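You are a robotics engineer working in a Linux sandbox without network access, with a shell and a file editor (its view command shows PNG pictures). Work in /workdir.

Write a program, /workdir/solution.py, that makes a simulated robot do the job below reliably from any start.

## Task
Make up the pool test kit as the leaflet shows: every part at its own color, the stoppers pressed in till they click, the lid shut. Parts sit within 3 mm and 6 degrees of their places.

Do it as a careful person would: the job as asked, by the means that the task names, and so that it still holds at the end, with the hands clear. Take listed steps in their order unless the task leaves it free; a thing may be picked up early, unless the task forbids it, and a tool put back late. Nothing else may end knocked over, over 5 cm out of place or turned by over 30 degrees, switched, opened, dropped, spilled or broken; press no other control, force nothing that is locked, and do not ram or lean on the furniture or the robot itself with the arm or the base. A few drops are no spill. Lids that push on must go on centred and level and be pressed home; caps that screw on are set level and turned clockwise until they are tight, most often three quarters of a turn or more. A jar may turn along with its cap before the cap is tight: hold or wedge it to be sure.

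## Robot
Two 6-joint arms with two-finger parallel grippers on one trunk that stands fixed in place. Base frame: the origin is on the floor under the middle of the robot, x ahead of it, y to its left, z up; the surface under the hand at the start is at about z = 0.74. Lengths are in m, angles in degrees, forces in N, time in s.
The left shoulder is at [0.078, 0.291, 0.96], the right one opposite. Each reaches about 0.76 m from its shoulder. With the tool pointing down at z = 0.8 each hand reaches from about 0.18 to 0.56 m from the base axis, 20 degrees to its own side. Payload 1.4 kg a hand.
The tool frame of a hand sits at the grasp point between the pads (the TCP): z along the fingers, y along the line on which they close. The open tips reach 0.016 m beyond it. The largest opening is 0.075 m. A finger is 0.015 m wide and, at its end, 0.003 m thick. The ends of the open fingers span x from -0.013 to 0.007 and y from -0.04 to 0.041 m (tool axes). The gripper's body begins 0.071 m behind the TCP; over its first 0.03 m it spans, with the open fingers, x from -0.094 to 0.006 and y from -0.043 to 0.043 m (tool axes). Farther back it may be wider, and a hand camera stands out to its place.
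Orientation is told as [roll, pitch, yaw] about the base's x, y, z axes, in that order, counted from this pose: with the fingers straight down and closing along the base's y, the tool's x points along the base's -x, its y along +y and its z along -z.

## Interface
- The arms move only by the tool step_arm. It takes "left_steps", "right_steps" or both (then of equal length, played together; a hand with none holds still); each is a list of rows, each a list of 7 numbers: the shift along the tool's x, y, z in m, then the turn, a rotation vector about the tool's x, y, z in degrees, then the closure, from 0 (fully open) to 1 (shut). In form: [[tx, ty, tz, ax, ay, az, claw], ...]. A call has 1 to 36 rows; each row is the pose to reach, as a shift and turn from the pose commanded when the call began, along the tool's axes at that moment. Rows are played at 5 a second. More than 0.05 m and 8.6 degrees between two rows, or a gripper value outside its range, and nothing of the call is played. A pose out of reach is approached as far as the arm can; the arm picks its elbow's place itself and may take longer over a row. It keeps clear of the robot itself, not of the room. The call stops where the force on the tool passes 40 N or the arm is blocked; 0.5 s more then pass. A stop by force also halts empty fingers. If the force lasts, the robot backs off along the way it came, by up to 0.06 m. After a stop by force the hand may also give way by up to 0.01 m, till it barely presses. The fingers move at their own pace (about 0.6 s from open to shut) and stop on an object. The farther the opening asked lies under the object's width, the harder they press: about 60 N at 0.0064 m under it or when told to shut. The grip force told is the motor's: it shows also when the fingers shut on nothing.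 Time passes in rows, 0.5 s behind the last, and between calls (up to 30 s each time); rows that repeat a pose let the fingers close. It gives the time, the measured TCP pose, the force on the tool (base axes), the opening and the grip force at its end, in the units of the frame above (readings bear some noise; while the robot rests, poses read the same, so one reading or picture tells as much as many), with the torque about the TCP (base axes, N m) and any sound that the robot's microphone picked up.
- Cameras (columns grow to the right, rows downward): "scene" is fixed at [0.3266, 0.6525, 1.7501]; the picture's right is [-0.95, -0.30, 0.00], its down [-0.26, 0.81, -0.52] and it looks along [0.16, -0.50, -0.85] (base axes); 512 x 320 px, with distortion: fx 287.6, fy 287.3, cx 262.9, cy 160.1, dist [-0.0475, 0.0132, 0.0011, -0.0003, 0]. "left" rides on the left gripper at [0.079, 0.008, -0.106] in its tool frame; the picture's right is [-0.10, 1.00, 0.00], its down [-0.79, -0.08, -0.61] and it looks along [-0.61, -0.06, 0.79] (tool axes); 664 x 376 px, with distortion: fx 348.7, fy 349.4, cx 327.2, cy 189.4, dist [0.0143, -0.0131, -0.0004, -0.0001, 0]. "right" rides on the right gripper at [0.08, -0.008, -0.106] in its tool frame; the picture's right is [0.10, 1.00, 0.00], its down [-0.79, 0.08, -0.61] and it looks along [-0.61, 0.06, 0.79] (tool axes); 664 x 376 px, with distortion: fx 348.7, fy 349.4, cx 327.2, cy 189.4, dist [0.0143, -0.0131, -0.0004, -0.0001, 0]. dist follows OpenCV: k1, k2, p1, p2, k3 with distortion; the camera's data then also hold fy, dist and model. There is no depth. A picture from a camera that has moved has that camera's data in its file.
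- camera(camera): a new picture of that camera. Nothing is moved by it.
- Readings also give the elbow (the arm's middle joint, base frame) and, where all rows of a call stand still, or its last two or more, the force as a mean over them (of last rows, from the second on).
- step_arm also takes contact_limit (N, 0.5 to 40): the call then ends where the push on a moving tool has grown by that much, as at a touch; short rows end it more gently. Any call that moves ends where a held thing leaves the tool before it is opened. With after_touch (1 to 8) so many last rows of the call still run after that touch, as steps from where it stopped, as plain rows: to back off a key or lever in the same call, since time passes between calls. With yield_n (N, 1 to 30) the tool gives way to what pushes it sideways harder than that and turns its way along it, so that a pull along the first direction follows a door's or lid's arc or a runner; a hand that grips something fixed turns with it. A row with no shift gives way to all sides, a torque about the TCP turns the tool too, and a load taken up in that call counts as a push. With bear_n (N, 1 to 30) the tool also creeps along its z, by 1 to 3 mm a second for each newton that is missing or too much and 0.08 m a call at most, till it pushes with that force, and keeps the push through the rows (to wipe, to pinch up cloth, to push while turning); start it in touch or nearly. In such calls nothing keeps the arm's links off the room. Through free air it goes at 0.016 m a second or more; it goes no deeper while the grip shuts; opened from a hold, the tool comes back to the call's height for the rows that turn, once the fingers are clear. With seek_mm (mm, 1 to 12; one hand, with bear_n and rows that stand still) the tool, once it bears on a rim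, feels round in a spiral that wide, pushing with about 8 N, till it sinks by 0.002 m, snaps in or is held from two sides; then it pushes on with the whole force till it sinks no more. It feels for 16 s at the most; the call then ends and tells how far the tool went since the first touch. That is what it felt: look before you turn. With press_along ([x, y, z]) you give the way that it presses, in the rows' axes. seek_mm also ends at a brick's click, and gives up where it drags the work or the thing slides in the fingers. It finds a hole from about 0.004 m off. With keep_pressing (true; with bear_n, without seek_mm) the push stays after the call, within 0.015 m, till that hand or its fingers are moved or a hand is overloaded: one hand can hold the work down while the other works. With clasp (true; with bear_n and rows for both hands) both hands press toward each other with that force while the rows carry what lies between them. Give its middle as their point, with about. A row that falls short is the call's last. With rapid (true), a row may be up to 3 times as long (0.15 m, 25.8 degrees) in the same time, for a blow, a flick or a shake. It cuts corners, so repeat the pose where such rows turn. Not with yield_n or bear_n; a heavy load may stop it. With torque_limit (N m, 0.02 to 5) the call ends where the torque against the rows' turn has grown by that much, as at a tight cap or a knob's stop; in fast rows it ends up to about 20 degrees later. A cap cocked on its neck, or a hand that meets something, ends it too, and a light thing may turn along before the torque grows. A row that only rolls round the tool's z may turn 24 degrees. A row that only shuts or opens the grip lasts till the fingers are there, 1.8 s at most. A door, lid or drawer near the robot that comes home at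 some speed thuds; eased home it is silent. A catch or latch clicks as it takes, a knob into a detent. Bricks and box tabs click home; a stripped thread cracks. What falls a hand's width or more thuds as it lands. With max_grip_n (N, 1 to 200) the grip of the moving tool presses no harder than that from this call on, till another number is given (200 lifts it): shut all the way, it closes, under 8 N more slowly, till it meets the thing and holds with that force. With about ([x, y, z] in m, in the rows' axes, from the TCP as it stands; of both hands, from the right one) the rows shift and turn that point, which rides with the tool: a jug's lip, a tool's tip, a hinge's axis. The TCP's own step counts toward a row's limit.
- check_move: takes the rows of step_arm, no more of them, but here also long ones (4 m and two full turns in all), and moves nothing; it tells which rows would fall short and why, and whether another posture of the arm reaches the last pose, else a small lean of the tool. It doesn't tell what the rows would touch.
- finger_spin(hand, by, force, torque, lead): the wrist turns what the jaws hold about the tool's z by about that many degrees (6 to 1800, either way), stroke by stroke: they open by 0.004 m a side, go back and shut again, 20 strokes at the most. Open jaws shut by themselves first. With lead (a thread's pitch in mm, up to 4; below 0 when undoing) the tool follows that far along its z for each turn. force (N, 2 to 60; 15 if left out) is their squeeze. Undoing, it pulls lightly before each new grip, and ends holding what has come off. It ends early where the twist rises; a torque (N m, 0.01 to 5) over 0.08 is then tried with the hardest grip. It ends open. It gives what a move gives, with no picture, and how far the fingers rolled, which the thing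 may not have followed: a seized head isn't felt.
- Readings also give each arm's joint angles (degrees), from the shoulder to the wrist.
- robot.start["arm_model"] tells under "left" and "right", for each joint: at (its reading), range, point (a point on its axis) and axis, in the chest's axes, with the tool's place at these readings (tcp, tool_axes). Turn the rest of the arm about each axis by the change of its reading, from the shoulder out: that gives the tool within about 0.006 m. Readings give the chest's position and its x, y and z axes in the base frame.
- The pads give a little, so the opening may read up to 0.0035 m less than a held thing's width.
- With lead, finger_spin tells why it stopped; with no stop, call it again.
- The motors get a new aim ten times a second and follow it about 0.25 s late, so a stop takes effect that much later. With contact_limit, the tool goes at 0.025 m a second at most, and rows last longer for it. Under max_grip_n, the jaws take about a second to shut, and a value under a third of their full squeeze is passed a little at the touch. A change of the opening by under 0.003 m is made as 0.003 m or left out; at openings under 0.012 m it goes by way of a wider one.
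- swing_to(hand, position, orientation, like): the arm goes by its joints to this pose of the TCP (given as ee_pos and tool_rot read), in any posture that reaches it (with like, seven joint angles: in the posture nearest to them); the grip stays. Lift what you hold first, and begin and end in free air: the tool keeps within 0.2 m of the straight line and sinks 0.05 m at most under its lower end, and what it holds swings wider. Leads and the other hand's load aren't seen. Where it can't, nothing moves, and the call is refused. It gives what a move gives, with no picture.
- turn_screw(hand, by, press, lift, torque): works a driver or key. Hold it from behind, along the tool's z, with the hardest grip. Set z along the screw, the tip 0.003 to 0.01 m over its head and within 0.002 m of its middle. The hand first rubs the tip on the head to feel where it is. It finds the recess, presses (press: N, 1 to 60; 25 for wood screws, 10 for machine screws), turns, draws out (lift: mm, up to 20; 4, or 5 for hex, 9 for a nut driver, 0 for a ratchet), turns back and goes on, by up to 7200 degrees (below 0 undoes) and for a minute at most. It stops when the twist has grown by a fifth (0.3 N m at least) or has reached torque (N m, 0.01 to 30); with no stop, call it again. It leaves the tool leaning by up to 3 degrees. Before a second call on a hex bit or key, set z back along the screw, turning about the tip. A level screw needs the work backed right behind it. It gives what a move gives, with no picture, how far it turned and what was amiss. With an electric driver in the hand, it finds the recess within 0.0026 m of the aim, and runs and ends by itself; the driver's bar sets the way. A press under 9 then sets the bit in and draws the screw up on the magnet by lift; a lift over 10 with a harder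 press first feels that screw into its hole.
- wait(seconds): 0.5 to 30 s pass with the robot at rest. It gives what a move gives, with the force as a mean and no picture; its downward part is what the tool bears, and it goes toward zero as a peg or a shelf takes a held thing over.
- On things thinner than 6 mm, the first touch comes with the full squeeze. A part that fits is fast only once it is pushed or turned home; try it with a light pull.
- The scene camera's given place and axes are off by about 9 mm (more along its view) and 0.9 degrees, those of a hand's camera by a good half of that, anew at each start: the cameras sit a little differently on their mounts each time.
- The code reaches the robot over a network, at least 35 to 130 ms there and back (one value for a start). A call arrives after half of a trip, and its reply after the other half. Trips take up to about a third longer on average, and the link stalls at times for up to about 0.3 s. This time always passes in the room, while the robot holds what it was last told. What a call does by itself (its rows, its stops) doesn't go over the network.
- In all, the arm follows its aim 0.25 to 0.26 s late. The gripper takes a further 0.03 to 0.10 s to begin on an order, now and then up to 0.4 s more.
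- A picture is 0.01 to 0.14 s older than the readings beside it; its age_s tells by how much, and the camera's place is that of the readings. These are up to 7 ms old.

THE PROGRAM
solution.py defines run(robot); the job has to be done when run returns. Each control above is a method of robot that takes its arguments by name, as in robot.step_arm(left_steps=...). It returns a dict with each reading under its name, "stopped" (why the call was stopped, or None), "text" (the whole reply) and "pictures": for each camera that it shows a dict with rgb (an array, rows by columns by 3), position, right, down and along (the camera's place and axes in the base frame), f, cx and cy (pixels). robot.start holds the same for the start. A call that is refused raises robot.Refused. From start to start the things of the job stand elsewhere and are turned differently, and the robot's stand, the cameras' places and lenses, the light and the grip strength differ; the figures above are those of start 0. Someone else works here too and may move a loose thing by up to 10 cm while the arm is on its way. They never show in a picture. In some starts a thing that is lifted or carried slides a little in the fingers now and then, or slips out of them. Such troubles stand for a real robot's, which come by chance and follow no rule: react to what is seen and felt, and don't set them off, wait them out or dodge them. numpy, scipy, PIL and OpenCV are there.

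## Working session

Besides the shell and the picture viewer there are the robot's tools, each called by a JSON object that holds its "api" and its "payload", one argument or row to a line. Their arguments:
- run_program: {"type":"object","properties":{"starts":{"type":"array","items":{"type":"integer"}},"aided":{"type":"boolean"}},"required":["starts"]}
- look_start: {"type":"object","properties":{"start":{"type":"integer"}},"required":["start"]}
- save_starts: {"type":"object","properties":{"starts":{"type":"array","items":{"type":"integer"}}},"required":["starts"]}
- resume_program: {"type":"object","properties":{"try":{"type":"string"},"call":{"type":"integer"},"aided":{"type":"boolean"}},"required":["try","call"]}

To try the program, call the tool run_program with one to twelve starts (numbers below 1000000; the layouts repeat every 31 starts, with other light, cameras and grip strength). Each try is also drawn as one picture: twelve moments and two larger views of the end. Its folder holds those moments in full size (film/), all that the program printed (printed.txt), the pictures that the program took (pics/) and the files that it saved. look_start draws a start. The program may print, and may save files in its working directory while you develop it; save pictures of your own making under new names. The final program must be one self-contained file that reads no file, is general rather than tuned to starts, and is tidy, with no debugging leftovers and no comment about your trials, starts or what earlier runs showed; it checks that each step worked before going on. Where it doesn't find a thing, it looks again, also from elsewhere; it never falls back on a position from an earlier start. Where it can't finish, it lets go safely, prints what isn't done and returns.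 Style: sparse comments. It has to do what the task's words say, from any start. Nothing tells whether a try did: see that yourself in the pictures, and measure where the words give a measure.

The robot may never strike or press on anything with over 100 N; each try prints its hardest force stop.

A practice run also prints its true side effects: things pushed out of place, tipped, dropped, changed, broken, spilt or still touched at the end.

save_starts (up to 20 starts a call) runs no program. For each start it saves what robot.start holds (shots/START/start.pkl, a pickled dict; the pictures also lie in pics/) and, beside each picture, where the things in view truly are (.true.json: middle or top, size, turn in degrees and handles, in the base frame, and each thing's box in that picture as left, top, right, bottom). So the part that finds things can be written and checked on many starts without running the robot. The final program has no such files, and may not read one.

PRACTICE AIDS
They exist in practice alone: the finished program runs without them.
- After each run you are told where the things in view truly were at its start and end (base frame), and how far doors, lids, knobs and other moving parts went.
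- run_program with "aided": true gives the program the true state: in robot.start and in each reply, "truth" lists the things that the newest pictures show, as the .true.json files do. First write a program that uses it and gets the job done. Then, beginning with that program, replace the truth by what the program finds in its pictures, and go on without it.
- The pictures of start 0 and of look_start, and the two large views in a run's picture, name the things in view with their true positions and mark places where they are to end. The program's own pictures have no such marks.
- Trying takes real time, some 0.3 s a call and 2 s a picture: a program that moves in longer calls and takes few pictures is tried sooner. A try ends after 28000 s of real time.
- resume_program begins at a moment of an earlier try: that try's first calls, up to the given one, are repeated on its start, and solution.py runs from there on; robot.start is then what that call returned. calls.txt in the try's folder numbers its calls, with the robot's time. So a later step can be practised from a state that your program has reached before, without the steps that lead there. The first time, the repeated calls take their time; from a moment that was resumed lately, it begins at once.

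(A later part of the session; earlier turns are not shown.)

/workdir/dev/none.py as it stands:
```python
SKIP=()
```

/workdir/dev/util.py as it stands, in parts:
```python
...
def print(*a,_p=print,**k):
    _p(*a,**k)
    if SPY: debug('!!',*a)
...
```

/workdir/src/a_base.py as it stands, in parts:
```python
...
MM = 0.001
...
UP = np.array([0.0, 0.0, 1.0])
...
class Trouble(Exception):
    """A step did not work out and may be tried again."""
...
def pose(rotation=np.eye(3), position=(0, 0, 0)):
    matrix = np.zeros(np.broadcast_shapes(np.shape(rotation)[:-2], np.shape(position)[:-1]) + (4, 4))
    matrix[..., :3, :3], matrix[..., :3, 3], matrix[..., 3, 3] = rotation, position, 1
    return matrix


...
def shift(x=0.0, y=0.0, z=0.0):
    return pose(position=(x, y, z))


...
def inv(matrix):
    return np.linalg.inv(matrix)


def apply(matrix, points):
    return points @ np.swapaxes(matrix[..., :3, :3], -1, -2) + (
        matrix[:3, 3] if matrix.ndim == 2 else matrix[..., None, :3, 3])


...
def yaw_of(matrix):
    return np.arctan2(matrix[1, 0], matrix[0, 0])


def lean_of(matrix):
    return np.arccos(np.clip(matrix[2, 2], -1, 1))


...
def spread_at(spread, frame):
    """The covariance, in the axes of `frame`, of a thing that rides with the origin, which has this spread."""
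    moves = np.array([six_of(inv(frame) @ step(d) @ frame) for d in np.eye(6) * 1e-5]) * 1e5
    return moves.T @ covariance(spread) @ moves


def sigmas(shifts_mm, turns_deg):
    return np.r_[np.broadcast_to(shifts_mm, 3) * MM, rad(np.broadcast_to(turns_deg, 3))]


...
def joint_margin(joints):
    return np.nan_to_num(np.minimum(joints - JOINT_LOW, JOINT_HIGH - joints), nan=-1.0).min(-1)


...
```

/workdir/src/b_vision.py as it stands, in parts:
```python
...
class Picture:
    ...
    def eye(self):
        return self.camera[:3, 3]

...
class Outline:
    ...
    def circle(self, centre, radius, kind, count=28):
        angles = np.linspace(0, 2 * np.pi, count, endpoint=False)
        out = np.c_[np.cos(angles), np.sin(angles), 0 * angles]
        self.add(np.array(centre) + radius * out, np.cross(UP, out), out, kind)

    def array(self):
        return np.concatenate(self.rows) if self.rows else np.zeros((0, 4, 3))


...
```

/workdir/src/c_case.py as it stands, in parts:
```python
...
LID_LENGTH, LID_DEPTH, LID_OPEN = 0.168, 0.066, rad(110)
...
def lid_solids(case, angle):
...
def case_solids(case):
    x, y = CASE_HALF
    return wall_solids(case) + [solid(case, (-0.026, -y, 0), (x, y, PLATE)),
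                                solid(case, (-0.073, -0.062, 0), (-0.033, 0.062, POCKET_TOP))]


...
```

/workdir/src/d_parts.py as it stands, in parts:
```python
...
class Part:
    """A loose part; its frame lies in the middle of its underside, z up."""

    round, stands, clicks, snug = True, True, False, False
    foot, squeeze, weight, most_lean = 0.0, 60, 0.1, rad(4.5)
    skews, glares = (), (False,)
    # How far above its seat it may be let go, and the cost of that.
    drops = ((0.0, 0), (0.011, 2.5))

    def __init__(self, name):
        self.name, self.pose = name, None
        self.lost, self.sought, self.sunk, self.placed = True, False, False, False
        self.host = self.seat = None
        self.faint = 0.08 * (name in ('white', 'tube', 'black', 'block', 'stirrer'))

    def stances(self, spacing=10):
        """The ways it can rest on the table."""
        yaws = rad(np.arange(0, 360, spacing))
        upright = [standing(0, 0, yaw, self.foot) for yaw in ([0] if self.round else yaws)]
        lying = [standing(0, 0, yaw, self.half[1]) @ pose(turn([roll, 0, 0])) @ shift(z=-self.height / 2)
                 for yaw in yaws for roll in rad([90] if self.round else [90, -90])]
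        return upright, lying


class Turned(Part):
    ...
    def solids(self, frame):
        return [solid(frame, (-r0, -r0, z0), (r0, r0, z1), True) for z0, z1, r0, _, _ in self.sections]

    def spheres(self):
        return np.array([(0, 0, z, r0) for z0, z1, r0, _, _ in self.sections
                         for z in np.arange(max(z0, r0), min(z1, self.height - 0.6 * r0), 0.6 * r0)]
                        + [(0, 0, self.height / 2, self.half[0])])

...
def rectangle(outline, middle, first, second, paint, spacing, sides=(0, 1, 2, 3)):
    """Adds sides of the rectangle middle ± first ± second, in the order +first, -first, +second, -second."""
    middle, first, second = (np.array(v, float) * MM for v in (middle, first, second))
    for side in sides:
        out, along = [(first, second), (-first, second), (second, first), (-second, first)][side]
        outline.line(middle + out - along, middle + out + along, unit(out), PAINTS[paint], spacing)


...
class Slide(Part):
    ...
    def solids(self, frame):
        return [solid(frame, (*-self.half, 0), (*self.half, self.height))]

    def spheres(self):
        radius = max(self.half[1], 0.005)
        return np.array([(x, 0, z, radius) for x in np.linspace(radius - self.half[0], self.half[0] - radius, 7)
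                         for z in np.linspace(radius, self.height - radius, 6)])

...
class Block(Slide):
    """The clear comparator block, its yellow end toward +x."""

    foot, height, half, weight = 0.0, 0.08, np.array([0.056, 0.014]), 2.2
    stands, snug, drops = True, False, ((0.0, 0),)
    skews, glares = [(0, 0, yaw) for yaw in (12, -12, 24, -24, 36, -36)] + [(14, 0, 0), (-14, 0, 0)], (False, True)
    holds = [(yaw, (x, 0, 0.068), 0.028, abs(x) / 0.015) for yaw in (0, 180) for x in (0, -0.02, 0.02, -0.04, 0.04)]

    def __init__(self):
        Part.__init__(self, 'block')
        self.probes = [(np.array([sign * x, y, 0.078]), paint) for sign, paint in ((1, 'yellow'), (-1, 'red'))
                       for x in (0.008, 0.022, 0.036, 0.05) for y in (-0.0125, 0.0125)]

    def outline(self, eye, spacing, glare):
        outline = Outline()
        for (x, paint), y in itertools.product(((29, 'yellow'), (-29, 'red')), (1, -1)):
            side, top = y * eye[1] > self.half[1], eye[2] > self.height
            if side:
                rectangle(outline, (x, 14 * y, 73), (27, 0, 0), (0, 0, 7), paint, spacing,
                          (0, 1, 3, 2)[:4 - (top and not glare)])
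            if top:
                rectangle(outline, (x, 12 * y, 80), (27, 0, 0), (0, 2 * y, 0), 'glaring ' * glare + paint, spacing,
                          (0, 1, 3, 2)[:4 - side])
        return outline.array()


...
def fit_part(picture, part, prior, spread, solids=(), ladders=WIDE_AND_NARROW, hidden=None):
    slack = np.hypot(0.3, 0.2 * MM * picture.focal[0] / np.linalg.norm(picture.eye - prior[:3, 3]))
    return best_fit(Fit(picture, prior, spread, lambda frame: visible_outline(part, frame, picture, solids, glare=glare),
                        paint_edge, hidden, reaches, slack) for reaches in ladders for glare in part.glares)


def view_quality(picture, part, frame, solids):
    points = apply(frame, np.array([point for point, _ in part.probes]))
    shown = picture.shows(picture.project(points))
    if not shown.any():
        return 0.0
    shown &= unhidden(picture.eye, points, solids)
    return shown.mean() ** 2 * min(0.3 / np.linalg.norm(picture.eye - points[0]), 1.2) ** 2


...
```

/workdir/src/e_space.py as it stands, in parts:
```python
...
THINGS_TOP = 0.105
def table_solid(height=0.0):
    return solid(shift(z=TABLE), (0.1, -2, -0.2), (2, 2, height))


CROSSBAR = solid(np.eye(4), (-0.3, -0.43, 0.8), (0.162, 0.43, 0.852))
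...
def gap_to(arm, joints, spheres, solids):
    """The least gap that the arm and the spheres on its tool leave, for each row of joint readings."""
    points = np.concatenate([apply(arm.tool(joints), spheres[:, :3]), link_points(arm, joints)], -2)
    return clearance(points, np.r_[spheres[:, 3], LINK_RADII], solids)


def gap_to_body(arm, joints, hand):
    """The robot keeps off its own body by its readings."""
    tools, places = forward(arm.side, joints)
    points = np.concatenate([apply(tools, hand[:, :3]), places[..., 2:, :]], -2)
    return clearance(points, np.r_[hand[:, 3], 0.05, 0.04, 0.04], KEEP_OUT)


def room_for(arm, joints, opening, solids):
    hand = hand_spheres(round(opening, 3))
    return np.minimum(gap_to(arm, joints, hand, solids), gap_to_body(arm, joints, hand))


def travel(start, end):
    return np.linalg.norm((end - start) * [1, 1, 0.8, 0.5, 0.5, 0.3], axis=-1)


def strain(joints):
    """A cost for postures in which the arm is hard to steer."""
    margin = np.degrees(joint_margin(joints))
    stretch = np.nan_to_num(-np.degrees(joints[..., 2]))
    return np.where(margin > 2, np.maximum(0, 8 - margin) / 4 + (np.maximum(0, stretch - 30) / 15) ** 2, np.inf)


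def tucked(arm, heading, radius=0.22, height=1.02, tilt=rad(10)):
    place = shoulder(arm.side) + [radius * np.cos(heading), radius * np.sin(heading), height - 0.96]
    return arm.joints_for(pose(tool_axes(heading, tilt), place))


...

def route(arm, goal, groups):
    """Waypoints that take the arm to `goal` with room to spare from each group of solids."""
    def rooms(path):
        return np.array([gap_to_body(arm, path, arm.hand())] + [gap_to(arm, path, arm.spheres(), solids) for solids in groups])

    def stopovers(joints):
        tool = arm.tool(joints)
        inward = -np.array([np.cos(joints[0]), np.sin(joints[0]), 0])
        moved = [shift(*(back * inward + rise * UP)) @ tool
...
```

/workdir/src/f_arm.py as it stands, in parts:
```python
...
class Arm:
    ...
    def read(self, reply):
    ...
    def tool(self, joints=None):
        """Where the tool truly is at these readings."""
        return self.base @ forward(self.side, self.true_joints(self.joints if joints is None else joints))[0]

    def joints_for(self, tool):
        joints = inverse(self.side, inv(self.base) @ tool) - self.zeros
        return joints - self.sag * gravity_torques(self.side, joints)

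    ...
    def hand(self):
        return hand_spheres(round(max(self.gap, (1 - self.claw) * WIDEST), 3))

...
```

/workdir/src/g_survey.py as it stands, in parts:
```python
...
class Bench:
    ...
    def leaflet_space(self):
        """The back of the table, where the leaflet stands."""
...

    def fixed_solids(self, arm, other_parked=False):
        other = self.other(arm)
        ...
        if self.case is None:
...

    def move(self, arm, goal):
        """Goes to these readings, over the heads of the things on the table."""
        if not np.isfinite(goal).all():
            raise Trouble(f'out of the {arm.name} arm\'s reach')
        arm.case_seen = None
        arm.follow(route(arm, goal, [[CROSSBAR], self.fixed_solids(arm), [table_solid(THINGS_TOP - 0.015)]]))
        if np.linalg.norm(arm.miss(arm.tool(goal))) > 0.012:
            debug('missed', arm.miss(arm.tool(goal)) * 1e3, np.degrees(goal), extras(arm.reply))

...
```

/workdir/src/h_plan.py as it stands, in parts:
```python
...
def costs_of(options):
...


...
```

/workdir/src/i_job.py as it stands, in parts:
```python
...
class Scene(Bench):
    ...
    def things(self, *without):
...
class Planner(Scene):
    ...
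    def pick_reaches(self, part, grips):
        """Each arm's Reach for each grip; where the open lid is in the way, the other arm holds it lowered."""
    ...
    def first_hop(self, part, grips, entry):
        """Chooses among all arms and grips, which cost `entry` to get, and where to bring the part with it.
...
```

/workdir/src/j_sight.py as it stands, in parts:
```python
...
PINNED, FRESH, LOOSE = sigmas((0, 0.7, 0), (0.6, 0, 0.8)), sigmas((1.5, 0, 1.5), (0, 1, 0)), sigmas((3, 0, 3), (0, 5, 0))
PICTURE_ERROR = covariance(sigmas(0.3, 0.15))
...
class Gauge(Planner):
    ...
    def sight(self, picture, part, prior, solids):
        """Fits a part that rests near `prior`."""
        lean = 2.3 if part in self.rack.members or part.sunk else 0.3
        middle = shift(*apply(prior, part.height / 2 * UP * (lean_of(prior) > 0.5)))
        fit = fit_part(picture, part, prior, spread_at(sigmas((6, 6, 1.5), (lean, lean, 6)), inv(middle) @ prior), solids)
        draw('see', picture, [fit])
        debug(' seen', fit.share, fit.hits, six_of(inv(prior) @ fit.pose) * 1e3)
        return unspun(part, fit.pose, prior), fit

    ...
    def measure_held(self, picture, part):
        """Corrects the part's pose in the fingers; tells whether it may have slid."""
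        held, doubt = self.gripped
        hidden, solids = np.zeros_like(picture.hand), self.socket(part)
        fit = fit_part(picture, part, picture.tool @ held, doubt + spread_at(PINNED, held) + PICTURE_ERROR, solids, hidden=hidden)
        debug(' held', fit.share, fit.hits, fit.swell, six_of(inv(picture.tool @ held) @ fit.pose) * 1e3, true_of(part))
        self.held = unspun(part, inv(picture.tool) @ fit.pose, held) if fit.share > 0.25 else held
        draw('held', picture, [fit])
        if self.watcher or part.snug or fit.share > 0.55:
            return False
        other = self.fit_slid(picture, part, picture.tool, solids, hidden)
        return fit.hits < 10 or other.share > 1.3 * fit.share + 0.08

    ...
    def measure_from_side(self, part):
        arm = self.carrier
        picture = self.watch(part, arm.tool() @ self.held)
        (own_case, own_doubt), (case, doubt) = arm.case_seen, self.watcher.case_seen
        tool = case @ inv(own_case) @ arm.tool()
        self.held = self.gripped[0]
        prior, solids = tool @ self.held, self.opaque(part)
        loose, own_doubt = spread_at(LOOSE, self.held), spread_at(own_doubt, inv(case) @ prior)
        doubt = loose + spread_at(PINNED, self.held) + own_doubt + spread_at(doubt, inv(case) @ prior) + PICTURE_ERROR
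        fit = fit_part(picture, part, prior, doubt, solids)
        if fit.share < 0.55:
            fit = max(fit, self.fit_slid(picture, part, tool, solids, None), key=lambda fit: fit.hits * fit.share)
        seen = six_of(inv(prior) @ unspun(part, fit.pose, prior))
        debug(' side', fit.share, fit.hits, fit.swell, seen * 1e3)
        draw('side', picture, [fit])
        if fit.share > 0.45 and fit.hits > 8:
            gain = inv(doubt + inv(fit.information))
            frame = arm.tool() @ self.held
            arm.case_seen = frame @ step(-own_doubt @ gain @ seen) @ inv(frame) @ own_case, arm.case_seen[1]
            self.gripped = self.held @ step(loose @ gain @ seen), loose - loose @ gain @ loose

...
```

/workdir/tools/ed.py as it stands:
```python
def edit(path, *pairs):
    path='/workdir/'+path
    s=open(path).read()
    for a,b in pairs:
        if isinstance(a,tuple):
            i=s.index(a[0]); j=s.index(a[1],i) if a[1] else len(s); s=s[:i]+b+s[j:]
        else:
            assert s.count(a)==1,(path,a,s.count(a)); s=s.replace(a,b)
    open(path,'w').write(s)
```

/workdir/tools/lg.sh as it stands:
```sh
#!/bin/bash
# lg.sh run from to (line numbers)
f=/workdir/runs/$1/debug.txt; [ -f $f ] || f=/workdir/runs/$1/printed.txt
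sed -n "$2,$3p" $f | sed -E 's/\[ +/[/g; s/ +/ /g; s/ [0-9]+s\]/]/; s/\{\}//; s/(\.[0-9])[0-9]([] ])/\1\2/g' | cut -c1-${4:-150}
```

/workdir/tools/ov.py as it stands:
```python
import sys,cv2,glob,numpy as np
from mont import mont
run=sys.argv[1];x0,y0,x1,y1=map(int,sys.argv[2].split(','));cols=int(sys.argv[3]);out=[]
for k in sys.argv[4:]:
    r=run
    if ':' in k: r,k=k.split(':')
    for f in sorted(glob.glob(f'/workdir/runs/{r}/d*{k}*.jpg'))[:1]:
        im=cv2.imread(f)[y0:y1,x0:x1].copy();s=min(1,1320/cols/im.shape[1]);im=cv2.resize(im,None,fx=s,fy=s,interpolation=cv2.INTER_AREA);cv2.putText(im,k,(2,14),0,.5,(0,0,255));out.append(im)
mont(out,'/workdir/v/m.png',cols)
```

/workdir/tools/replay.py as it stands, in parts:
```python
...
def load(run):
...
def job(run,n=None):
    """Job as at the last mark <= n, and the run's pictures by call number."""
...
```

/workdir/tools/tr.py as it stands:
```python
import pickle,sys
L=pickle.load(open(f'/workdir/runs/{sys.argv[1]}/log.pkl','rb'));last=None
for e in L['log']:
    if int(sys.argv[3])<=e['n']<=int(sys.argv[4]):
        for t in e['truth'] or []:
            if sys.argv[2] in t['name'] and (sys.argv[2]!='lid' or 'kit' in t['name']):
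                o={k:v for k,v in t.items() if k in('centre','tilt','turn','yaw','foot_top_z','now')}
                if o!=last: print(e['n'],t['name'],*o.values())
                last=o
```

```bash
cd /workdir && grep -n -E 'dab|down|!!|rel|case|side' runs/034_start14/debug.txt | sed -n '/^3[3-9][0-9]:\|^4[0-9][0-9]:/p' | grep -v 'dab' | sed -E 's/\[ +/[/g; s/ +/ /g' | cut -c1-130 | head -50; cd tools; python tr.py 034_start14 case 80 720 | head -20; python tr.py 034_start14 block 430 720 | head -30; rm -f ../v/m.png; python ov.py 034_start14 0,0,1328,752 2 0488_held 0512_side 0477_see 0452_see
```

```text
331:[535 212s] case left 0.955 42 [-1.62 0.36 -0.32 -1.29 1.73 -1.78]
332:[535 212s] rel [0.33 -0.34 39.48 1.24 2.96 -0.74]
334:[538 213s] case left 0.975 39 [-1.6 1.12 -0.58 -0.5 2.1 -0.47]
335:[538 213s] rel [1.01 -0.05 25.37 0.46 2.72 -0.97]
350:[555 214s] case left 0.974 38 [-0.54 1.9 -0.11 -0.94 1.31 1.42]
351:[557 215s] case right 0.645 49 [-1.65 2.96 0.09 4.44 2.9 0.5 ]
352:[557 215s] side 0.605 52 -0.252 [-0.65 0.12 -1.05 1.13 2.27 -1.28]
354:[557 215s] rel [-2.98 -0.82 36.97 -7.07 -3.78 -6.58]
356:[560 216s] case left 0.974 38 [-2.06 0.52 -0.57 -0.43 2.9 -1.64]
357:[562 216s] case right 0.757 56 [-1.31 2.73 0.05 3.95 3.83 1.04]
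358:[562 216s] side 0.602 56 -0.255 [0.92 0.11 -0.21 -1.26 -7.17 -3.1 ]
360:[562 216s] rel [-0.91 1.67 25.6 1.54 -5.87 3.08]
373:[576 217s] !! block: it did not go in.
378:[586 219s] case left 0.977 42 [-1.73 0.35 -0.57 -1.5 2. 0.2 ]
379:[588 219s] case right 0.721 49 [-1.01 1.45 0.65 6.74 1.89 -1.38]
380:[588 221s] side 0.459 72 0.136 [-0.87 0.31 0.18 3.67 0.7 -1.64]
382:[588 222s] rel [-0.23 0.64 39.36 3.74 2.42 -3.31]
384:[591 222s] case left 1.0 37 [-1.06 1.37 -0.62 -1.26 3.11 1.94]
385:[593 222s] case right 0.714 50 [-1.02 1.14 0.82 6.98 2.45 -1.84]
386:[593 224s] side 0.478 75 0.065 [0.35 0.49 -0.38 5.09 -7.27 0.17]
388:[593 225s] rel [0.57 -1.49 23.48 -4.34 -5.1 2.79]
402:[609 225s] case left 0.947 36 [-0.52 1.24 0.03 -2.39 2.66 2.36]
403:[611 225s] case right 0.754 52 [-1.19 1.15 0.64 6.82 3.57 -1.66]
404:[611 227s] side 0.415 66 0.099 [-0.14 0.34 0.14 3.28 1.89 -1.56]
406:[611 228s] rel [-1.01 -1.9 37.84 -1.7 -13.86 -0.6 ]
408:[614 228s] case left 0.974 38 [-1.72 0.08 -0.43 -2.41 3.42 -0.64]
409:[616 228s] case right 0.71 49 [-1.27 1.08 0.71 6.93 4.13 -1.77]
410:[616 230s] side 0.433 68 0.101 [0.94 0.27 0.42 2.72 5.17 -0.22]
412:[616 230s] rel [-0.02 1.76 26.04 3.36 -6.69 -0.01]
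425:[630 231s] !! block: it did not go in.
430:[640 233s] case left 0.956 43 [-1.48 0.39 -0.6 -0.39 0.81 0.92]
431:[642 233s] case right 0.615 48 [-1.52 1.29 0.04 4.79 1.48 -0.23]
432:[642 235s] side 0.527 39 -0.167 [-0.14 0.31 0.06 -1.13 6.61 -0.87]
434:[642 235s] rel [0.07 0.29 39.72 1.43 6.94 -3.52]
436:[645 236s] case left 0.947 36 [-0.75 1.24 -0.35 -0.51 1.25 2.72]
437:[647 236s] case right 0.573 43 [-1.24 1.57 0.4 5.46 1.53 -0.45]
438:[647 236s] side 0.701 61 -0.293 [2.13 0.16 -0.47 -1.89 -5.56 2.44]
440:[647 237s] rel [2.57 -1.81 24.16 -4.81 -4.52 2.01]
454:[663 237s] case left 1.0 36 [-0.65 1.68 -0.22 -0.54 0.63 3.7 ]
455:[665 237s] case right 0.62 49 [-1.28 1.37 0.38 5.2 1.97 -0.64]
456:[665 239s] side 0.876 85 -0.535 [17.7 0.06 -8.67 0.07 -212.1 -3.32]
458:[665 239s] rel [15.16 2.14 30.15 7.24 -215.1 -5.94]
460:[668 240s] case left 1.0 58 [-1.61 0.82 0.21 2. 2.59 0.66]
461:[670 240s] case right 0.685 50 [-1.45 1.52 0.38 5.04 1.82 -0.6 ]
462:[670 240s] side 0.897 87 -0.434 [0.6 0.57 -0.35 -0.95 -7.27 -11.16]
464:[670 240s] rel [1.64 1.54 24.45 -1.29 -13.76 0.96]
466:[672 240s] down [-1.79 0.19 2.45] [-2.5 2.1 -0.4]
467:[677 240s] case right 0.73 54 [-1.33 1.39 0.3 4.72 1.55 -0.73]
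468:[679 241s] case left 0.984 61 [0.16 2.77 0.54 2.74 1. 4.39]
479:[695 243s] case right 1.0 52 [-0.77 -0.89 -0.46 0.06 1.34 -2. ]
134 test kit case [0.493, 0.025, 0.762] -90.0 0 [0.74, 0.785]
477 test kit case [0.492, 0.026, 0.762] -90.0 0 [0.74, 0.785]
430 twin comparator block [0.781, -0.133, 0.78] -28.0 0 [0.74, 0.82]
456 twin comparator block [0.797, -0.113, 0.884] 10.0 1 [0.843, 0.925]
466 twin comparator block [0.511, 0.285, 0.793] 29.0 1 [0.753, 0.834]
474 twin comparator block [0.512, 0.287, 0.78] 29.0 0 [0.74, 0.82]
481 twin comparator block [0.512, 0.287, 0.889] 29.0 0 [0.849, 0.929]
485 twin comparator block [0.437, 0.003, 0.825] -90.0 1 [0.785, 0.865]
488 twin comparator block [0.436, 0.004, 0.812] -90.0 1 [0.772, 0.852]
505 twin comparator block [0.435, 0.01, 0.822] -90.0 0 [0.781, 0.862]
510 twin comparator block [0.438, 0.007, 0.811] -90.0 1 [0.771, 0.852]
530 twin comparator block [0.44, 0.005, 0.894] -90.0 1 [0.853, 0.934]
535 twin comparator block [0.436, 0.005, 0.825] -90.0 1 [0.784, 0.866]
538 twin comparator block [0.436, 0.004, 0.811] -90.0 1 [0.77, 0.851]
555 twin comparator block [0.436, 0.007, 0.823] -90.0 0 [0.783, 0.863]
560 twin comparator block [0.438, 0.006, 0.811] -90.0 1 [0.771, 0.852]
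580 twin comparator block [0.439, 0.005, 0.89] -90.0 1 [0.85, 0.931]
586 twin comparator block [0.437, 0.004, 0.823] -90.0 1 [0.783, 0.864]
591 twin comparator block [0.435, 0.004, 0.809] -90.0 1 [0.768, 0.85]
609 twin comparator block [0.434, 0.005, 0.822] -90.0 0 [0.782, 0.862]
611 twin comparator block [0.435, 0.005, 0.822] -90.0 0 [0.782, 0.862]
614 twin comparator block [0.438, 0.004, 0.811] -90.0 0 [0.77, 0.851]
634 twin comparator block [0.439, 0.005, 0.89] -90.0 1 [0.85, 0.931]
640 twin comparator block [0.437, 0.004, 0.826] -90.0 1 [0.785, 0.867]
642 twin comparator block [0.437, 0.004, 0.826] -90.0 1 [0.785, 0.866]
645 twin comparator block [0.435, 0.003, 0.81] -90.0 0 [0.77, 0.851]
647 twin comparator block [0.435, 0.003, 0.81] -90.0 1 [0.77, 0.851]
663 twin comparator block [0.437, 0.021, 0.814] -91.0 12 [0.763, 0.865]
665 twin comparator block [0.437, 0.021, 0.814] -91.0 12 [0.764, 0.865]
668 twin comparator block [0.437, 0.026, 0.81] -90.0 1 [0.77, 0.851]
670 twin comparator block [0.437, 0.026, 0.811] -90.0 1 [0.77, 0.851]
677 twin comparator block [0.436, 0.025, 0.784] -90.0 0 [0.744, 0.824]
```

View /workdir/v/m.png

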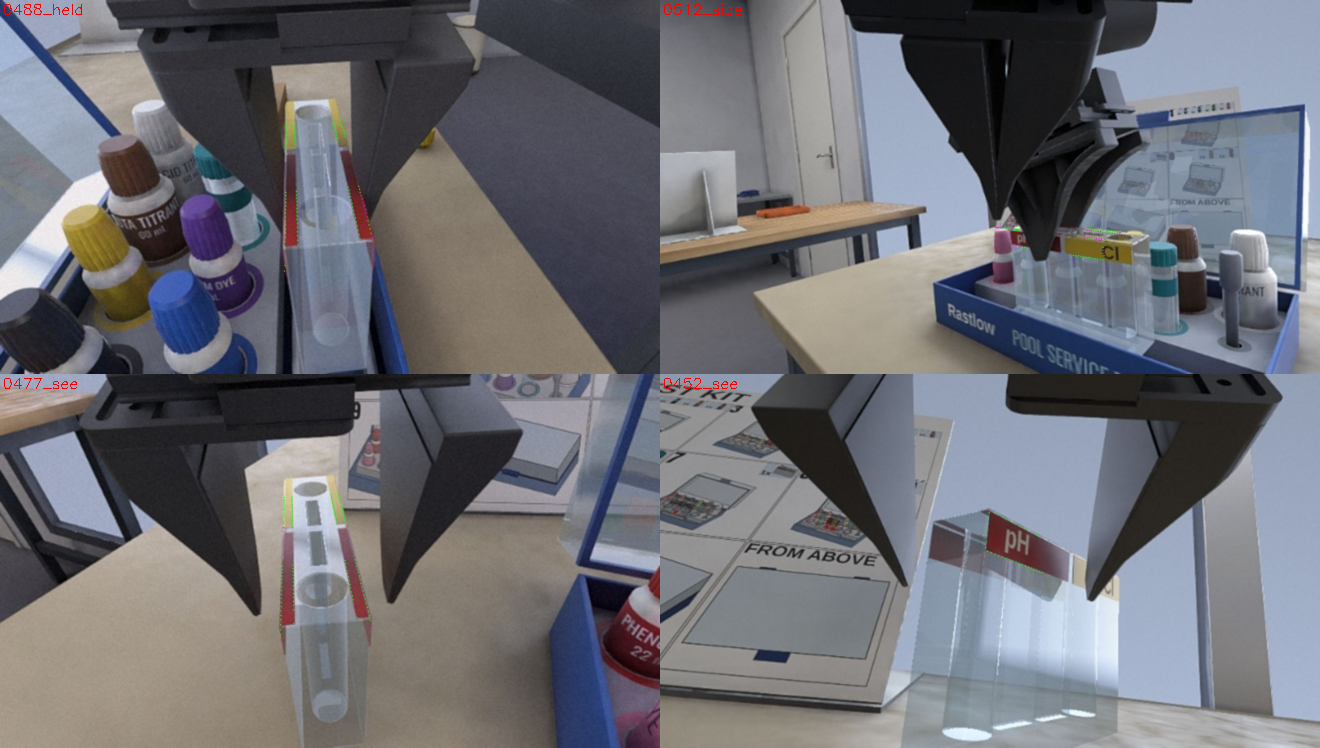

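```bash
cd /workdir/tools; ls ../runs/034_start14 | grep -E 'd04[78]|d06[67]' | tr '\n' ' '; rm -f ../v/m.png; python ov.py 034_start14 400,150,950,700 3 0474_see 0477_see 0481_held 0488_held 0668_held 0512_side
```

```text
d0474_see.jpg d0477_see.jpg d0481_held.jpg d0485_case.jpg d0485_held.jpg d0488_case.jpg d0488_held.jpg d0663_case.jpg d0663_held.jpg d0665_case.jpg d0665_held.jpg d0665_side.jpg d0668_case.jpg d0668_held.jpg d0670_case.jpg d0670_held.jpg d0670_side.jpg d0677_case.jpg d0679_case.jpg d0679_doneleft.jpg d0679_doneright.jpg 
```

View /workdir/v/m.png

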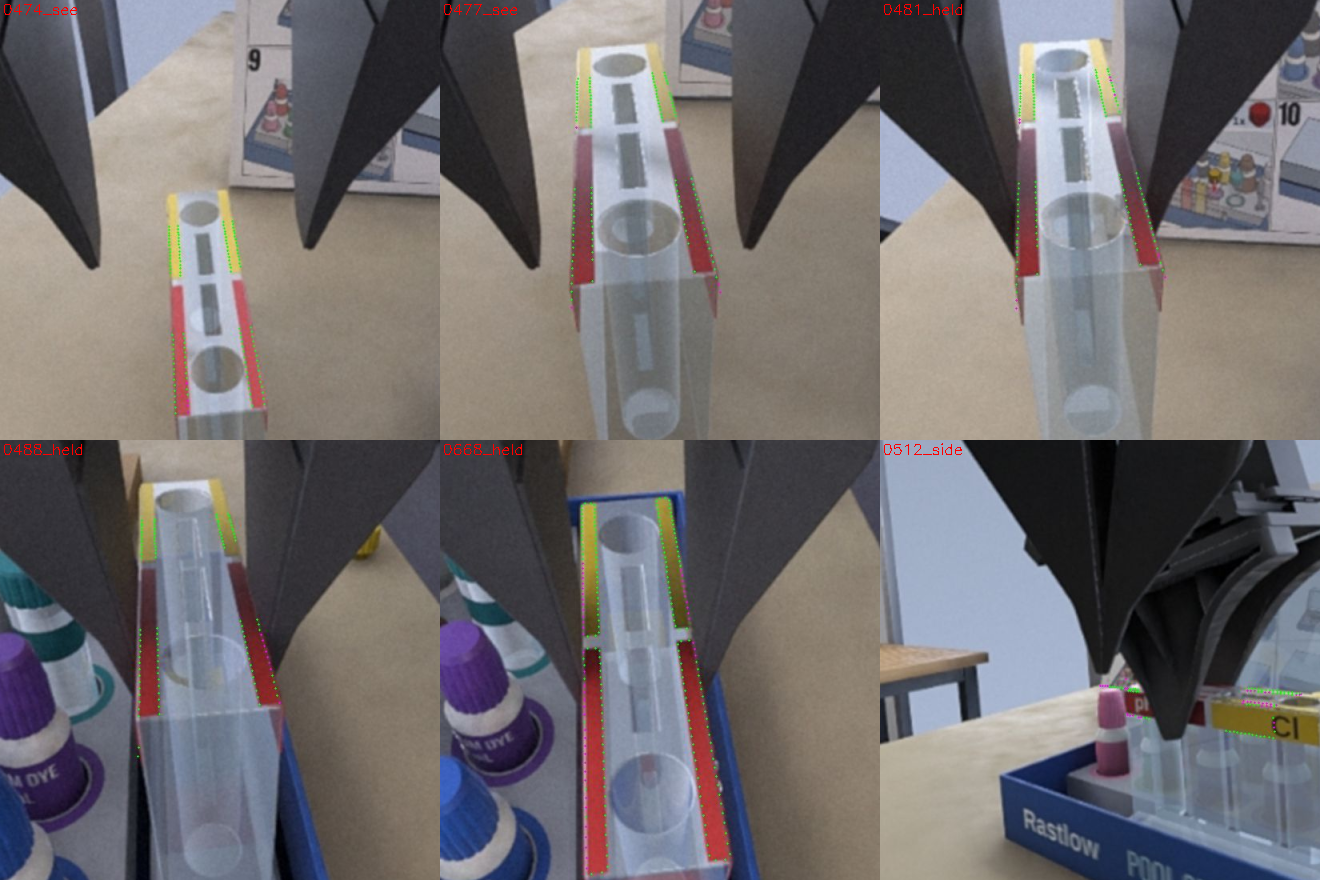

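```bash
cd /workdir && cat > tools/e.py <<'EOF'
from ed import edit
edit('src/d_parts.py',
("    skews, glares = (), (False,)\n","    skews, glares, slips = (), (False,), ()\n"),
("    holds = [(yaw, (x, 0, 0.068)","    slips = [shift(x * MM) for x in (10, -10, 20, -20, 30, -30)]\n    holds = [(yaw, (x, 0, 0.068)"),
("def view_quality(",'''def fit_along(picture, part, prior, spread, solids, hidden=None):
    """Stripes also fit when they are shifted along themselves, so other places are tried. Gives the fit and the slip."""
    best, chosen = fit_part(picture, part, prior, spread, solids, hidden=hidden), np.eye(4)
    least = 1.4 * best.hits * best.share + 5
    for slip in part.slips if best.share < 0.72 else ():
        fit = fit_part(picture, part, prior @ slip, spread, solids, hidden=hidden)
        if fit.share > 0.55 and fit.hits * fit.share > least:
            best, chosen, least = fit, slip, fit.hits * fit.share
    return best, chosen


def view_quality('''))
edit('src/j_sight.py',
("        fit = fit_part(picture, part, prior, spread_at(sigmas((6, 6, 1.5), (lean, lean, 6)), inv(middle) @ prior), solids)\n",
 "        fit, _ = fit_along(picture, part, prior, spread_at(sigmas((6, 6, 1.5), (lean, lean, 6)), inv(middle) @ prior), solids)\n"),
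("        fit = fit_part(picture, part, picture.tool @ held, doubt + spread_at(PINNED, held) + PICTURE_ERROR, solids, hidden=hidden)\n",
 "        fit, slip = fit_along(picture, part, picture.tool @ held, doubt + spread_at(PINNED, held) + PICTURE_ERROR, solids, hidden)\n        self.gripped = held @ slip, doubt\n"),
("        fit = fit_part(picture, part, prior, doubt, solids)\n        if fit.share < 0.55:","        fit, _ = fit_along(picture, part, prior, doubt, solids)\n        if fit.share < 0.55:"))
EOF
cd tools && python e.py && cd .. && ./build.sh dev/none.py && tools/lg.sh 034_start7 92 120 170; cd tools; cat > r1.py <<'EOF'
from replay import *
j,pics,L=job('034_start7',200)
S.debug=lambda*a:None
p=j.parts['white'];print(p.pose[:3,3],j.case[:3,3],np.degrees(yaw_of(j.case)))
r=[m for m in L['moves'] if m[0]<=218][-1][3]
for a in j.arms: a.read(r);print(a.name,np.degrees(a.joints),a.gap,a.tool()[:3,3])
print(j.free_depth)
EOF
python r1.py; python call.py 034_start7 205 218 | cut -c1-250
```

```text
[201] down [-0.7 0.8 0.8] [-0.3 1.1 1.6]
[206] case left 0.9 206 [1.6 -0.2 -0.5 0.0 1.1 6.1]
[206] done 0.836 [(53, np.int64(62))] [0.7 0.1 0.4 -0.0 2.3 -0. ] true [0.444, 0.093, 0.786] tilt 0 z [0.744, 0.829]
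[206] plan 4.497 entry 0.491 own 4.0 station 0 1
[206] white right tilt 60.0 0.026 lid False open 0.05
[210] seen 0.753 61 [0.4 0.1 -1.6 -0.4 0.3 -0.3]
[214] seen 0.865 83 [-0.8 -1.4 -0.8 1.0 5.0 -0.9]
[215] gap 25.0 38.3 [-1.1 -0.8 0. ]
[218] held 0.611 58 0.335 [-0.8 0.7 -0.5 8.9 5.9 -1.7] true [0.612, -0.196, 0.894] tilt 0 z [0.846, 0.942]
[218] plan 0.004 entry 0.0 own 0.0 station 0 1
[218] !! white: no free way for the arm.
[221] held 0.629 61 0.291 [-0.8 0.7 -0.5 8.9 5.4 -1.7] true [0.612, -0.196, 0.894] tilt 0 z [0.846, 0.942]
[221] plan 0.004 entry 0.0 own 0.0 station 0 1
[221] !! white: no free way for the arm.
[224] held 0.568 54 0.355 [-0.7 0.7 -0.5 8.4 4.7 -1.6] true [0.612, -0.196, 0.895] tilt 0 z [0.846, 0.943]
[224] plan 0.005 entry 0.0 own 0.0 station 0 1
[224] !! white: no free way for the arm.
[227] held 0.546 53 0.275 [-0.7 0.6 -0.5 7.5 4.8 -1.4] true [0.612, -0.196, 0.895] tilt 0 z [0.847, 0.943]
[227] plan 0.005 entry 0.0 own 0.0 station 0 1
[227] !! white: no free way for the arm.
[230] held 0.537 51 0.299 [-0.9 0.7 -0.5 8.5 6.7 -1.7 ] true [0.612, -0.196, 0.895] tilt 0 z [0.847, 0.943]
[230] plan 0.004 entry 0.0 own 0.0 station 0 1
[230] !! white: no free way for the arm.
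[233] held 0.598 58 0.264 [-0.9 0.7 -0.5 8.8 6.2 -1.7] true [0.612, -0.196, 0.895] tilt 0 z [0.847, 0.943]
[233] plan 0.004 entry 0.0 own 0.0 station 0 1
[233] !! white: no free way for the arm.
[234] !! Stopped: the white could not be put in its place. Not done: white, brown, purple, blue, green, pink, stirrer, tube, teal stopper, block, yellow slide, red slide,
[ 0.6  -0.21  0.74] [ 0.38 -0.03  0.74] -1.904569598866778
left [27.31 -8.98 12.68 78.2  -0.61 -1.28] 0.0362 [0.26 0.39 1.02]
right [ -2.2   47.7  -29.78  42.62  56.7  -61.74] 0.025 [ 0.6  -0.22  0.93]
0.24
205 wait right   {'seconds': 0.7} -> [ 277.  -393.1 1024.7] [-0.5, -13.0, -21.4] q [-22.9, -9.4, 0.0, 102.1, 74.2, 90.1, -1.4] gap 0.066 F [0.7, -0.1, -0.4]
207 step_arm left 15 [ 219.8  -10.7 -274.4  -26.5   12.   -83.1    0.5] {} -> [ 254.7  397.2 1020.7] [-0.8, -8.1, 28.6] q [-27.2, -9.0, 0.0, 102.7, 78.2, 89.4, 1.3] gap 0.0362 F [2.0, 0.8, 1.2]
208 step_arm right 18 [-210.2  216.2  181.8  -55.3  -40.7  -79.9    0.3] {} -> [ 582.3 -285.4  894.3] [-10.7, -60.0, 82.0] q [-11.8, 49.0, 0.0, 65.6, 50.9, 30.5, -79.4] gap 0.0491 F [-9.5, 4.6, -0.4]
209 wait right   {'seconds': 0.7} -> [ 582.5 -285.4  893.9] [-10.6, -60.0, 82.0] q [-11.8, 49.1, 0.0, 65.5, 50.9, 30.5, -79.4] gap 0.0491 F [-2.9, 1.1, 0.4]
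211 step_arm right 9 [ 16.1   5.  110.4   0.1  -0.3   0.5   0.3] {} -> [ 608.2 -201.8  828.5] [-9.6, -60.7, 81.2] q [-2.0, 54.6, 0.0, 72.7, 23.6, 33.5, -61.7] gap 0.0491 F [-3.8, -0.1, 0.3]
212 step_arm right 2 [-0.2 -0.6  0.5  0.1 -0.  -0.1  0.3] {} -> [ 609.4 -201.4  828.8] [-9.9, -60.8, 81.4] q [-2.0, 54.8, 0.0, 72.4, 23.6, 33.5, -61.6] gap 0.0491 F [-2.4, 1.1, 0.5]
213 wait right   {'seconds': 0.7} -> [ 609.5 -201.4  828.9] [-9.9, -60.8, 81.5] q [-2.0, 54.8, 0.0, 72.4, 23.6, 33.5, -61.6] gap 0.0491 F [-3.0, -0.4, 0.9]
215 step_arm right 2 [ 0.  0.  0. -0. -0.  0.  1.] {'max_grip_n': 40} -> [ 611.4 -201.3  829.8] [-10.9, -60.9, 82.2] q [-1.9, 54.8, 0.0, 72.4, 22.8, 33.5, -61.4] gap 0.025 F [-1.1, -0.8, 0.0]
216 step_arm right 9 [-106.6  -11.7  -61.1    0.4   -1.    -1.1    1. ] {} -> [ 609.9 -203.3  936.8] [-10.4, -60.9, 81.8] q [-2.2, 47.7, 0.0, 60.2, 42.6, 33.3, -61.7] gap 0.025 F [-0.9, -0.3, -2.0]
217 wait right   {'seconds': 0.7} -> [ 609.9 -203.3  936.9] [-10.5, -60.9, 81.9] q [-2.2, 47.7, 0.0, 60.2, 42.6, 33.3, -61.7] gap 0.025 F [-0.4, 0.5, -2.1]
```

```bash
cd /workdir && cat > tools/e.py <<'EOF'
from ed import edit
edit('src/e_space.py',
(("def route(arm, goal, groups):",None),'''def route(arm, goal, groups, random):
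    """Waypoints that take the arm to `goal` with room to spare from each group of solids."""
    def rooms(path):
        return np.array([gap_to_body(arm, path, arm.hand())] + [gap_to(arm, path, arm.spheres(), solids) for solids in groups])

    def stopovers(joints):
        tool = arm.tool(joints)
        inward = -np.array([np.cos(joints[0]), np.sin(joints[0]), 0])
        moved = [shift(*(back * inward + rise * UP)) @ tool
                 for back in (0, 0.05, 0.13) for rise in (0, 0.04, 0.1, 0.17) if back or rise]
        others = [*arm.joints_for(np.array(moved)), tucked(arm, joints[0]), tucked(arm, joints[0], 0.26, 1.1)]
        return [joints] + [q for q in others if joint_margin(q) > 0]

    legs = {}

    def is_free(start, end):
        key = start.tobytes() + end.tobytes()
        if key not in legs:
            path = np.linspace(start, end, 3 + int(travel(start, end) / 0.05))
            needed = np.minimum(ends[:, :1] + 0.04 * travel(arm.joints, path), ends[:, 1:] + 0.04 * travel(path, goal))
            legs[key] = np.all(rooms(path) > np.minimum(needed - 0.002, 0.018))
        return legs[key]

    def detour():
        """Grows random branches from both ends till they meet."""
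        trees = [[(end, q) for q in stopovers(end) if is_free(end, q)] or [(end,)] for end in (arm.joints, goal)]
        for k in range(1500):
            mine, others = trees[k % 2], trees[1 - k % 2]
            branch = mine[random.integers(len(mine))]
            tip = branch[-1] + random.normal(0, random.choice([0.06, 0.15, 0.3]), 6)
            if strain(tip) < np.inf and is_free(branch[-1], tip):
                mine.append((*branch, tip))
                other = min(others, key=lambda other: travel(other[-1], tip))
                if is_free(tip, other[-1]):
                    return (*mine[-1], *other[::-1])[::1 - 2 * (k % 2)]
        raise Trouble('no free way for the arm')

    ends = rooms(np.array([arm.joints, goal]))
    ways = [(arm.joints, a, b, goal) for a in stopovers(arm.joints) for b in stopovers(goal)]
    for way in sorted(ways, key=lambda way: sum(map(travel, way, way[1:]))):
        if is_free(*way[:2]) and is_free(*way[2:]) and is_free(*way[1:3]):
            return [end for start, end in zip(way, way[1:]) if end is not start]
    way, waypoints = detour(), []
    while len(way) > 1:
        way = way[max(k for k in range(1, len(way)) if k == 1 or is_free(way[0], way[k])):]
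        waypoints.append(way[0])
    return waypoints


'''))
edit('src/g_survey.py',("[table_solid(THINGS_TOP - 0.015)]]))","[table_solid(THINGS_TOP - 0.015)]], self.random))"))
EOF
cd tools && python e.py && cd .. && ./build.sh dev/none.py && cd tools && cat > r1.py <<'EOF'
from replay import *
j,pics,L=job('034_start7',206)
S.debug=lambda*a:None
p=j.parts['white'];print(p.pose[:3,3],j.case[:3,3],np.degrees(yaw_of(j.case)),[q.name for q in j.parts.values() if q.placed])
G=j.grips[p];opt=j.pick_reaches(p,G);k,put,seat=j.first_hop(p,G,costs_of(opt));g=G[k%len(G)]
r=[m for m in L['moves'] if m[0]<=218][-1][3]
for a in j.arms: a.read(r)
a=j.arms[1];held=inv(g.tool);body=p.spheres();a.load=np.c_[apply(held,body[:,:3]),body[:,3]];a.claw=1
goal=a.joints_for(shift(*put.laden[-1])@put.tool)
for i in range(5):
    t=time.time()
    try:
        w=route(a,goal,[[CROSSBAR],j.fixed_solids(a),[table_solid(THINGS_TOP-.015)]],j.random)
        print(len(w),round(time.time()-t,1),[a.tool(q)[:3,3].round(2) for q in w],[round(np.degrees(lean_of(a.tool(q)@held))) for q in w])
    except Trouble as e: print(e,time.time()-t)
EOF
python r1.py
```

```text
[ 0.6  -0.21  0.74] [ 0.38 -0.03  0.74] -1.904569598866778 ['yellow', 'black', 'orange', 'red']
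3 0.4 [array([ 0.65, -0.34,  1.04]), array([ 0.26, -0.21,  1.02]), array([ 0.42, -0.15,  0.93])] [19, 50, 0]
3 0.4 [array([ 0.62, -0.19,  1.02]), array([ 0.38, -0.18,  1.1 ]), array([ 0.42, -0.15,  0.93])] [10, 0, 0]
3 0.4 [array([ 0.64, -0.25,  0.99]), array([ 0.38, -0.18,  1.1 ]), array([ 0.42, -0.15,  0.93])] [18, 0, 0]
3 0.2 [array([ 0.68, -0.31,  0.99]), array([ 0.42, -0.15,  1.1 ]), array([ 0.42, -0.15,  0.93])] [28, 0, 0]
3 0.3 [array([ 0.62, -0.23,  0.97]), array([ 0.2 , -0.09,  1.29]), array([ 0.42, -0.15,  0.93])] [10, 59, 0]
```

```bash
cd /workdir/tools && cat > r2.py <<'EOF'
from replay import *
j,pics,L=job('034_start11',511)
S.debug=lambda*a:None
p=j.parts['yellow slide'];print(p.pose[:3,3],np.degrees(yaw_of(p.pose)),j.case[:3,3],np.degrees(yaw_of(j.case)),[q.name for q in j.parts.values() if not q.placed],j.free_depth)
print(apply(inv(j.case),p.pose[:3,3]))
G=j.grips[p];a=j.arms[1]
for g in G:
    tool=p.pose@g.tool;q=a.joints_for(tool)
    if np.isfinite(q).all():
        S_={'things':j.things(p,p.host,j.rack),'lid':lid_solids(j.case,LID_OPEN),'leaf':[j.leaflet_space()],'rack':j.rack.solids(j.rack.pose),'table':[table_solid()],'case':case_solids(j.case)}
        print(round(np.degrees(yaw_of(g.tool))),round(np.degrees(np.arccos(-g.tool[2,2]))),g.width,np.degrees(q).round(),strain(q).round(1),{k:round(float(room_for(a,q,g.width+.006,v))*1e3) for k,v in S_.items()})
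EOF
python r2.py | cut -c1-200 | head -70
```

```text
[ 0.68 -0.22  0.75] -101.73488453709174 [ 0.49 -0.07  0.74] 0.4827185207869026 ['yellow slide', 'red slide', 'yellow stopper', 'red stopper'] 0.24
[ 0.19 -0.15  0.01]
-90 35 0.022 [  9.  73. -64.  48. -11.  20.] 5.2 {'things': 14, 'lid': -29, 'leaf': 29, 'rack': 30, 'table': 30, 'case': 30}
-90 40 0.022 [  9.  63. -42.  31. -13.  20.] 0.7 {'things': 1, 'lid': -32, 'leaf': 30, 'rack': 30, 'table': 30, 'case': 30}
-90 45 0.022 [ 10.  58. -30.  19. -14.  19.] 0.0 {'things': -11, 'lid': -26, 'leaf': 30, 'rack': 30, 'table': 30, 'case': 30}
-90 50 0.022 [ 10.  55. -20.   8. -16.  18.] 0.0 {'things': -22, 'lid': -24, 'leaf': 30, 'rack': 30, 'table': 30, 'case': 30}
-90 55 0.022 [ 11.  53. -13.  -3. -18.  17.] 0.0 {'things': -24, 'lid': -22, 'leaf': 30, 'rack': 30, 'table': 30, 'case': 26}
-90 60 0.022 [ 11.  52.  -7. -13. -19.  15.] 0.0 {'things': -21, 'lid': -18, 'leaf': 30, 'rack': 30, 'table': 30, 'case': 17}
-90 65 0.022 [ 12.  52.  -1. -23. -21.  13.] 0.0 {'things': -31, 'lid': -15, 'leaf': 30, 'rack': 30, 'table': 30, 'case': 8}
-90 70 0.022 [ 12.  52.   3. -33. -22.  12.] 0.0 {'things': -37, 'lid': -15, 'leaf': 30, 'rack': 30, 'table': 24, 'case': -5}
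90 50 0.022 [  13.   53.    1.  -11.  -18. -160.] inf {'things': -17, 'lid': -11, 'leaf': 30, 'rack': 30, 'table': 30, 'case': 9}
90 45 0.022 [  12.   52.   -3.   -1.  -16. -159.] inf {'things': -16, 'lid': -12, 'leaf': 30, 'rack': 30, 'table': 30, 'case': 16}
90 40 0.022 [  12.   53.   -8.    8.  -14. -158.] inf {'things': -6, 'lid': -13, 'leaf': 30, 'rack': 30, 'table': 30, 'case': 25}
90 35 0.022 [  11.   54.  -15.   18.  -12. -157.] inf {'things': 5, 'lid': -14, 'leaf': 30, 'rack': 30, 'table': 30, 'case': 30}
90 30 0.022 [  11.   56.  -22.   29.  -10. -157.] inf {'things': 14, 'lid': -14, 'leaf': 30, 'rack': 30, 'table': 30, 'case': 30}
90 25 0.022 [  10.   59.  -32.   39.   -8. -156.] inf {'things': 19, 'lid': -13, 'leaf': 30, 'rack': 30, 'table': 30, 'case': 30}
90 20 0.022 [  10.   65.  -45.   52.   -6. -156.] inf {'things': 19, 'lid': -15, 'leaf': 30, 'rack': 30, 'table': 30, 'case': 30}
```

```bash
cd /workdir/tools && cat > l4.py <<'EOF'
from replay import *
import plot
LY=pickle.load(open('../v/layouts.pkl','rb'))
im=np.full((700,1400,3),255,np.uint8)
for s,(case,T) in LY.items():
    r=apply(inv(case),T['red slide'][:3,3]);b=apply(inv(case),T['block'][:3,3])
    print(s,case[:2,3].round(2),round(np.degrees(yaw_of(case))),'rack',r[:2].round(2),round(np.degrees(yaw_of(inv(case)@T['red slide']))),'block',b[:2].round(2),len(T))
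    for n,f in T.items():
        col={'block':(0,0,255),'red slide':(255,0,0),'tube':(200,200,0)}.get(n,(0,160,0) if 'stopper' in n else (90,90,90))
        if n in('yellow slide','stirrer'): continue
        p=apply(inv(case),f[:3,3]);cv2.circle(im,(int(300-p[1]*700),int(400-p[0]*700)),3,col,-1)
        p=f[:3,3];cv2.circle(im,(int(1000-p[1]*700),int(680-p[0]*700)),3,col,-1)
    p=case[:3,3];cv2.drawMarker(im,(int(1000-p[1]*700),int(680-p[0]*700)),(255,0,255))
cv2.rectangle(im,(300-101,400-58),(300+101,400+58),(255,0,255))
cv2.imwrite('../v/m.png',im)
EOF
rm -f ../v/m.png; python l4.py
```

```text
0 [0.49 0.12] -1 rack [ 0.02 -0.24] -114 block [ 0.2  -0.24] 19
1 [ 0.44 -0.07] 0 rack [ 0.11 -0.33] -99 block [ 0.19 -0.29] 18
2 [0.44 0.07] 0 rack [ 0.17 -0.17] -110 block [-0.02 -0.29] 16
3 [0.33 0.03] 3 rack [ 0.01 -0.27] -75 block [-0.14 -0.3 ] 22
4 [0.5  0.03] 0 rack [ 0.08 -0.28] -69 block [-0.05 -0.25] 16
5 [ 0.44 -0.02] -1 rack [ 0.14 -0.28] -84 block [-0.05 -0.24] 16
6 [0.48 0.04] 2 rack [ 0.02 -0.3 ] -76 block [ 0.16 -0.25] 16
7 [ 0.38 -0.03] -2 rack [ 0.04 -0.33] -85 block [ 0.03 -0.46] 21
8 [ 0.49 -0.08] 0 rack [ 0.03 -0.28] -99 block [ 0.07 -0.45] 16
9 [ 0.33 -0.03] -1 rack [ 0.09 -0.3 ] -98 block [ 0.02 -0.45] 19
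10 [ 0.44 -0.02] 1 rack [ 0.13 -0.27] -100 block [-0.13 -0.12] 16
13 [ 0.35 -0.02] -2 rack [ 0.06 -0.29] -90 block [-0.15 -0.1 ] 16
14 [0.48 0.03] 0 rack [ 0.   -0.28] -94 block [ 0.29 -0.16] 22
15 [ 0.52 -0.04] -8 rack [ 0.08 -0.22] -76 block [ 0.2  -0.27] 16
16 [ 0.44 -0.01] -2 rack [ 0.07 -0.29] -115 block [ 0.27 -0.38] 16
17 [ 0.44 -0.08] -1 rack [-0.   -0.25] -115 block [ 0.27 -0.11] 16
18 [0.4  0.12] -1 rack [ 0.07 -0.26] -104 block [ 0.05 -0.44] 18
19 [0.48 0.07] -1 rack [ 0.05 -0.24] -113 block [-0.11 -0.43] 16
```

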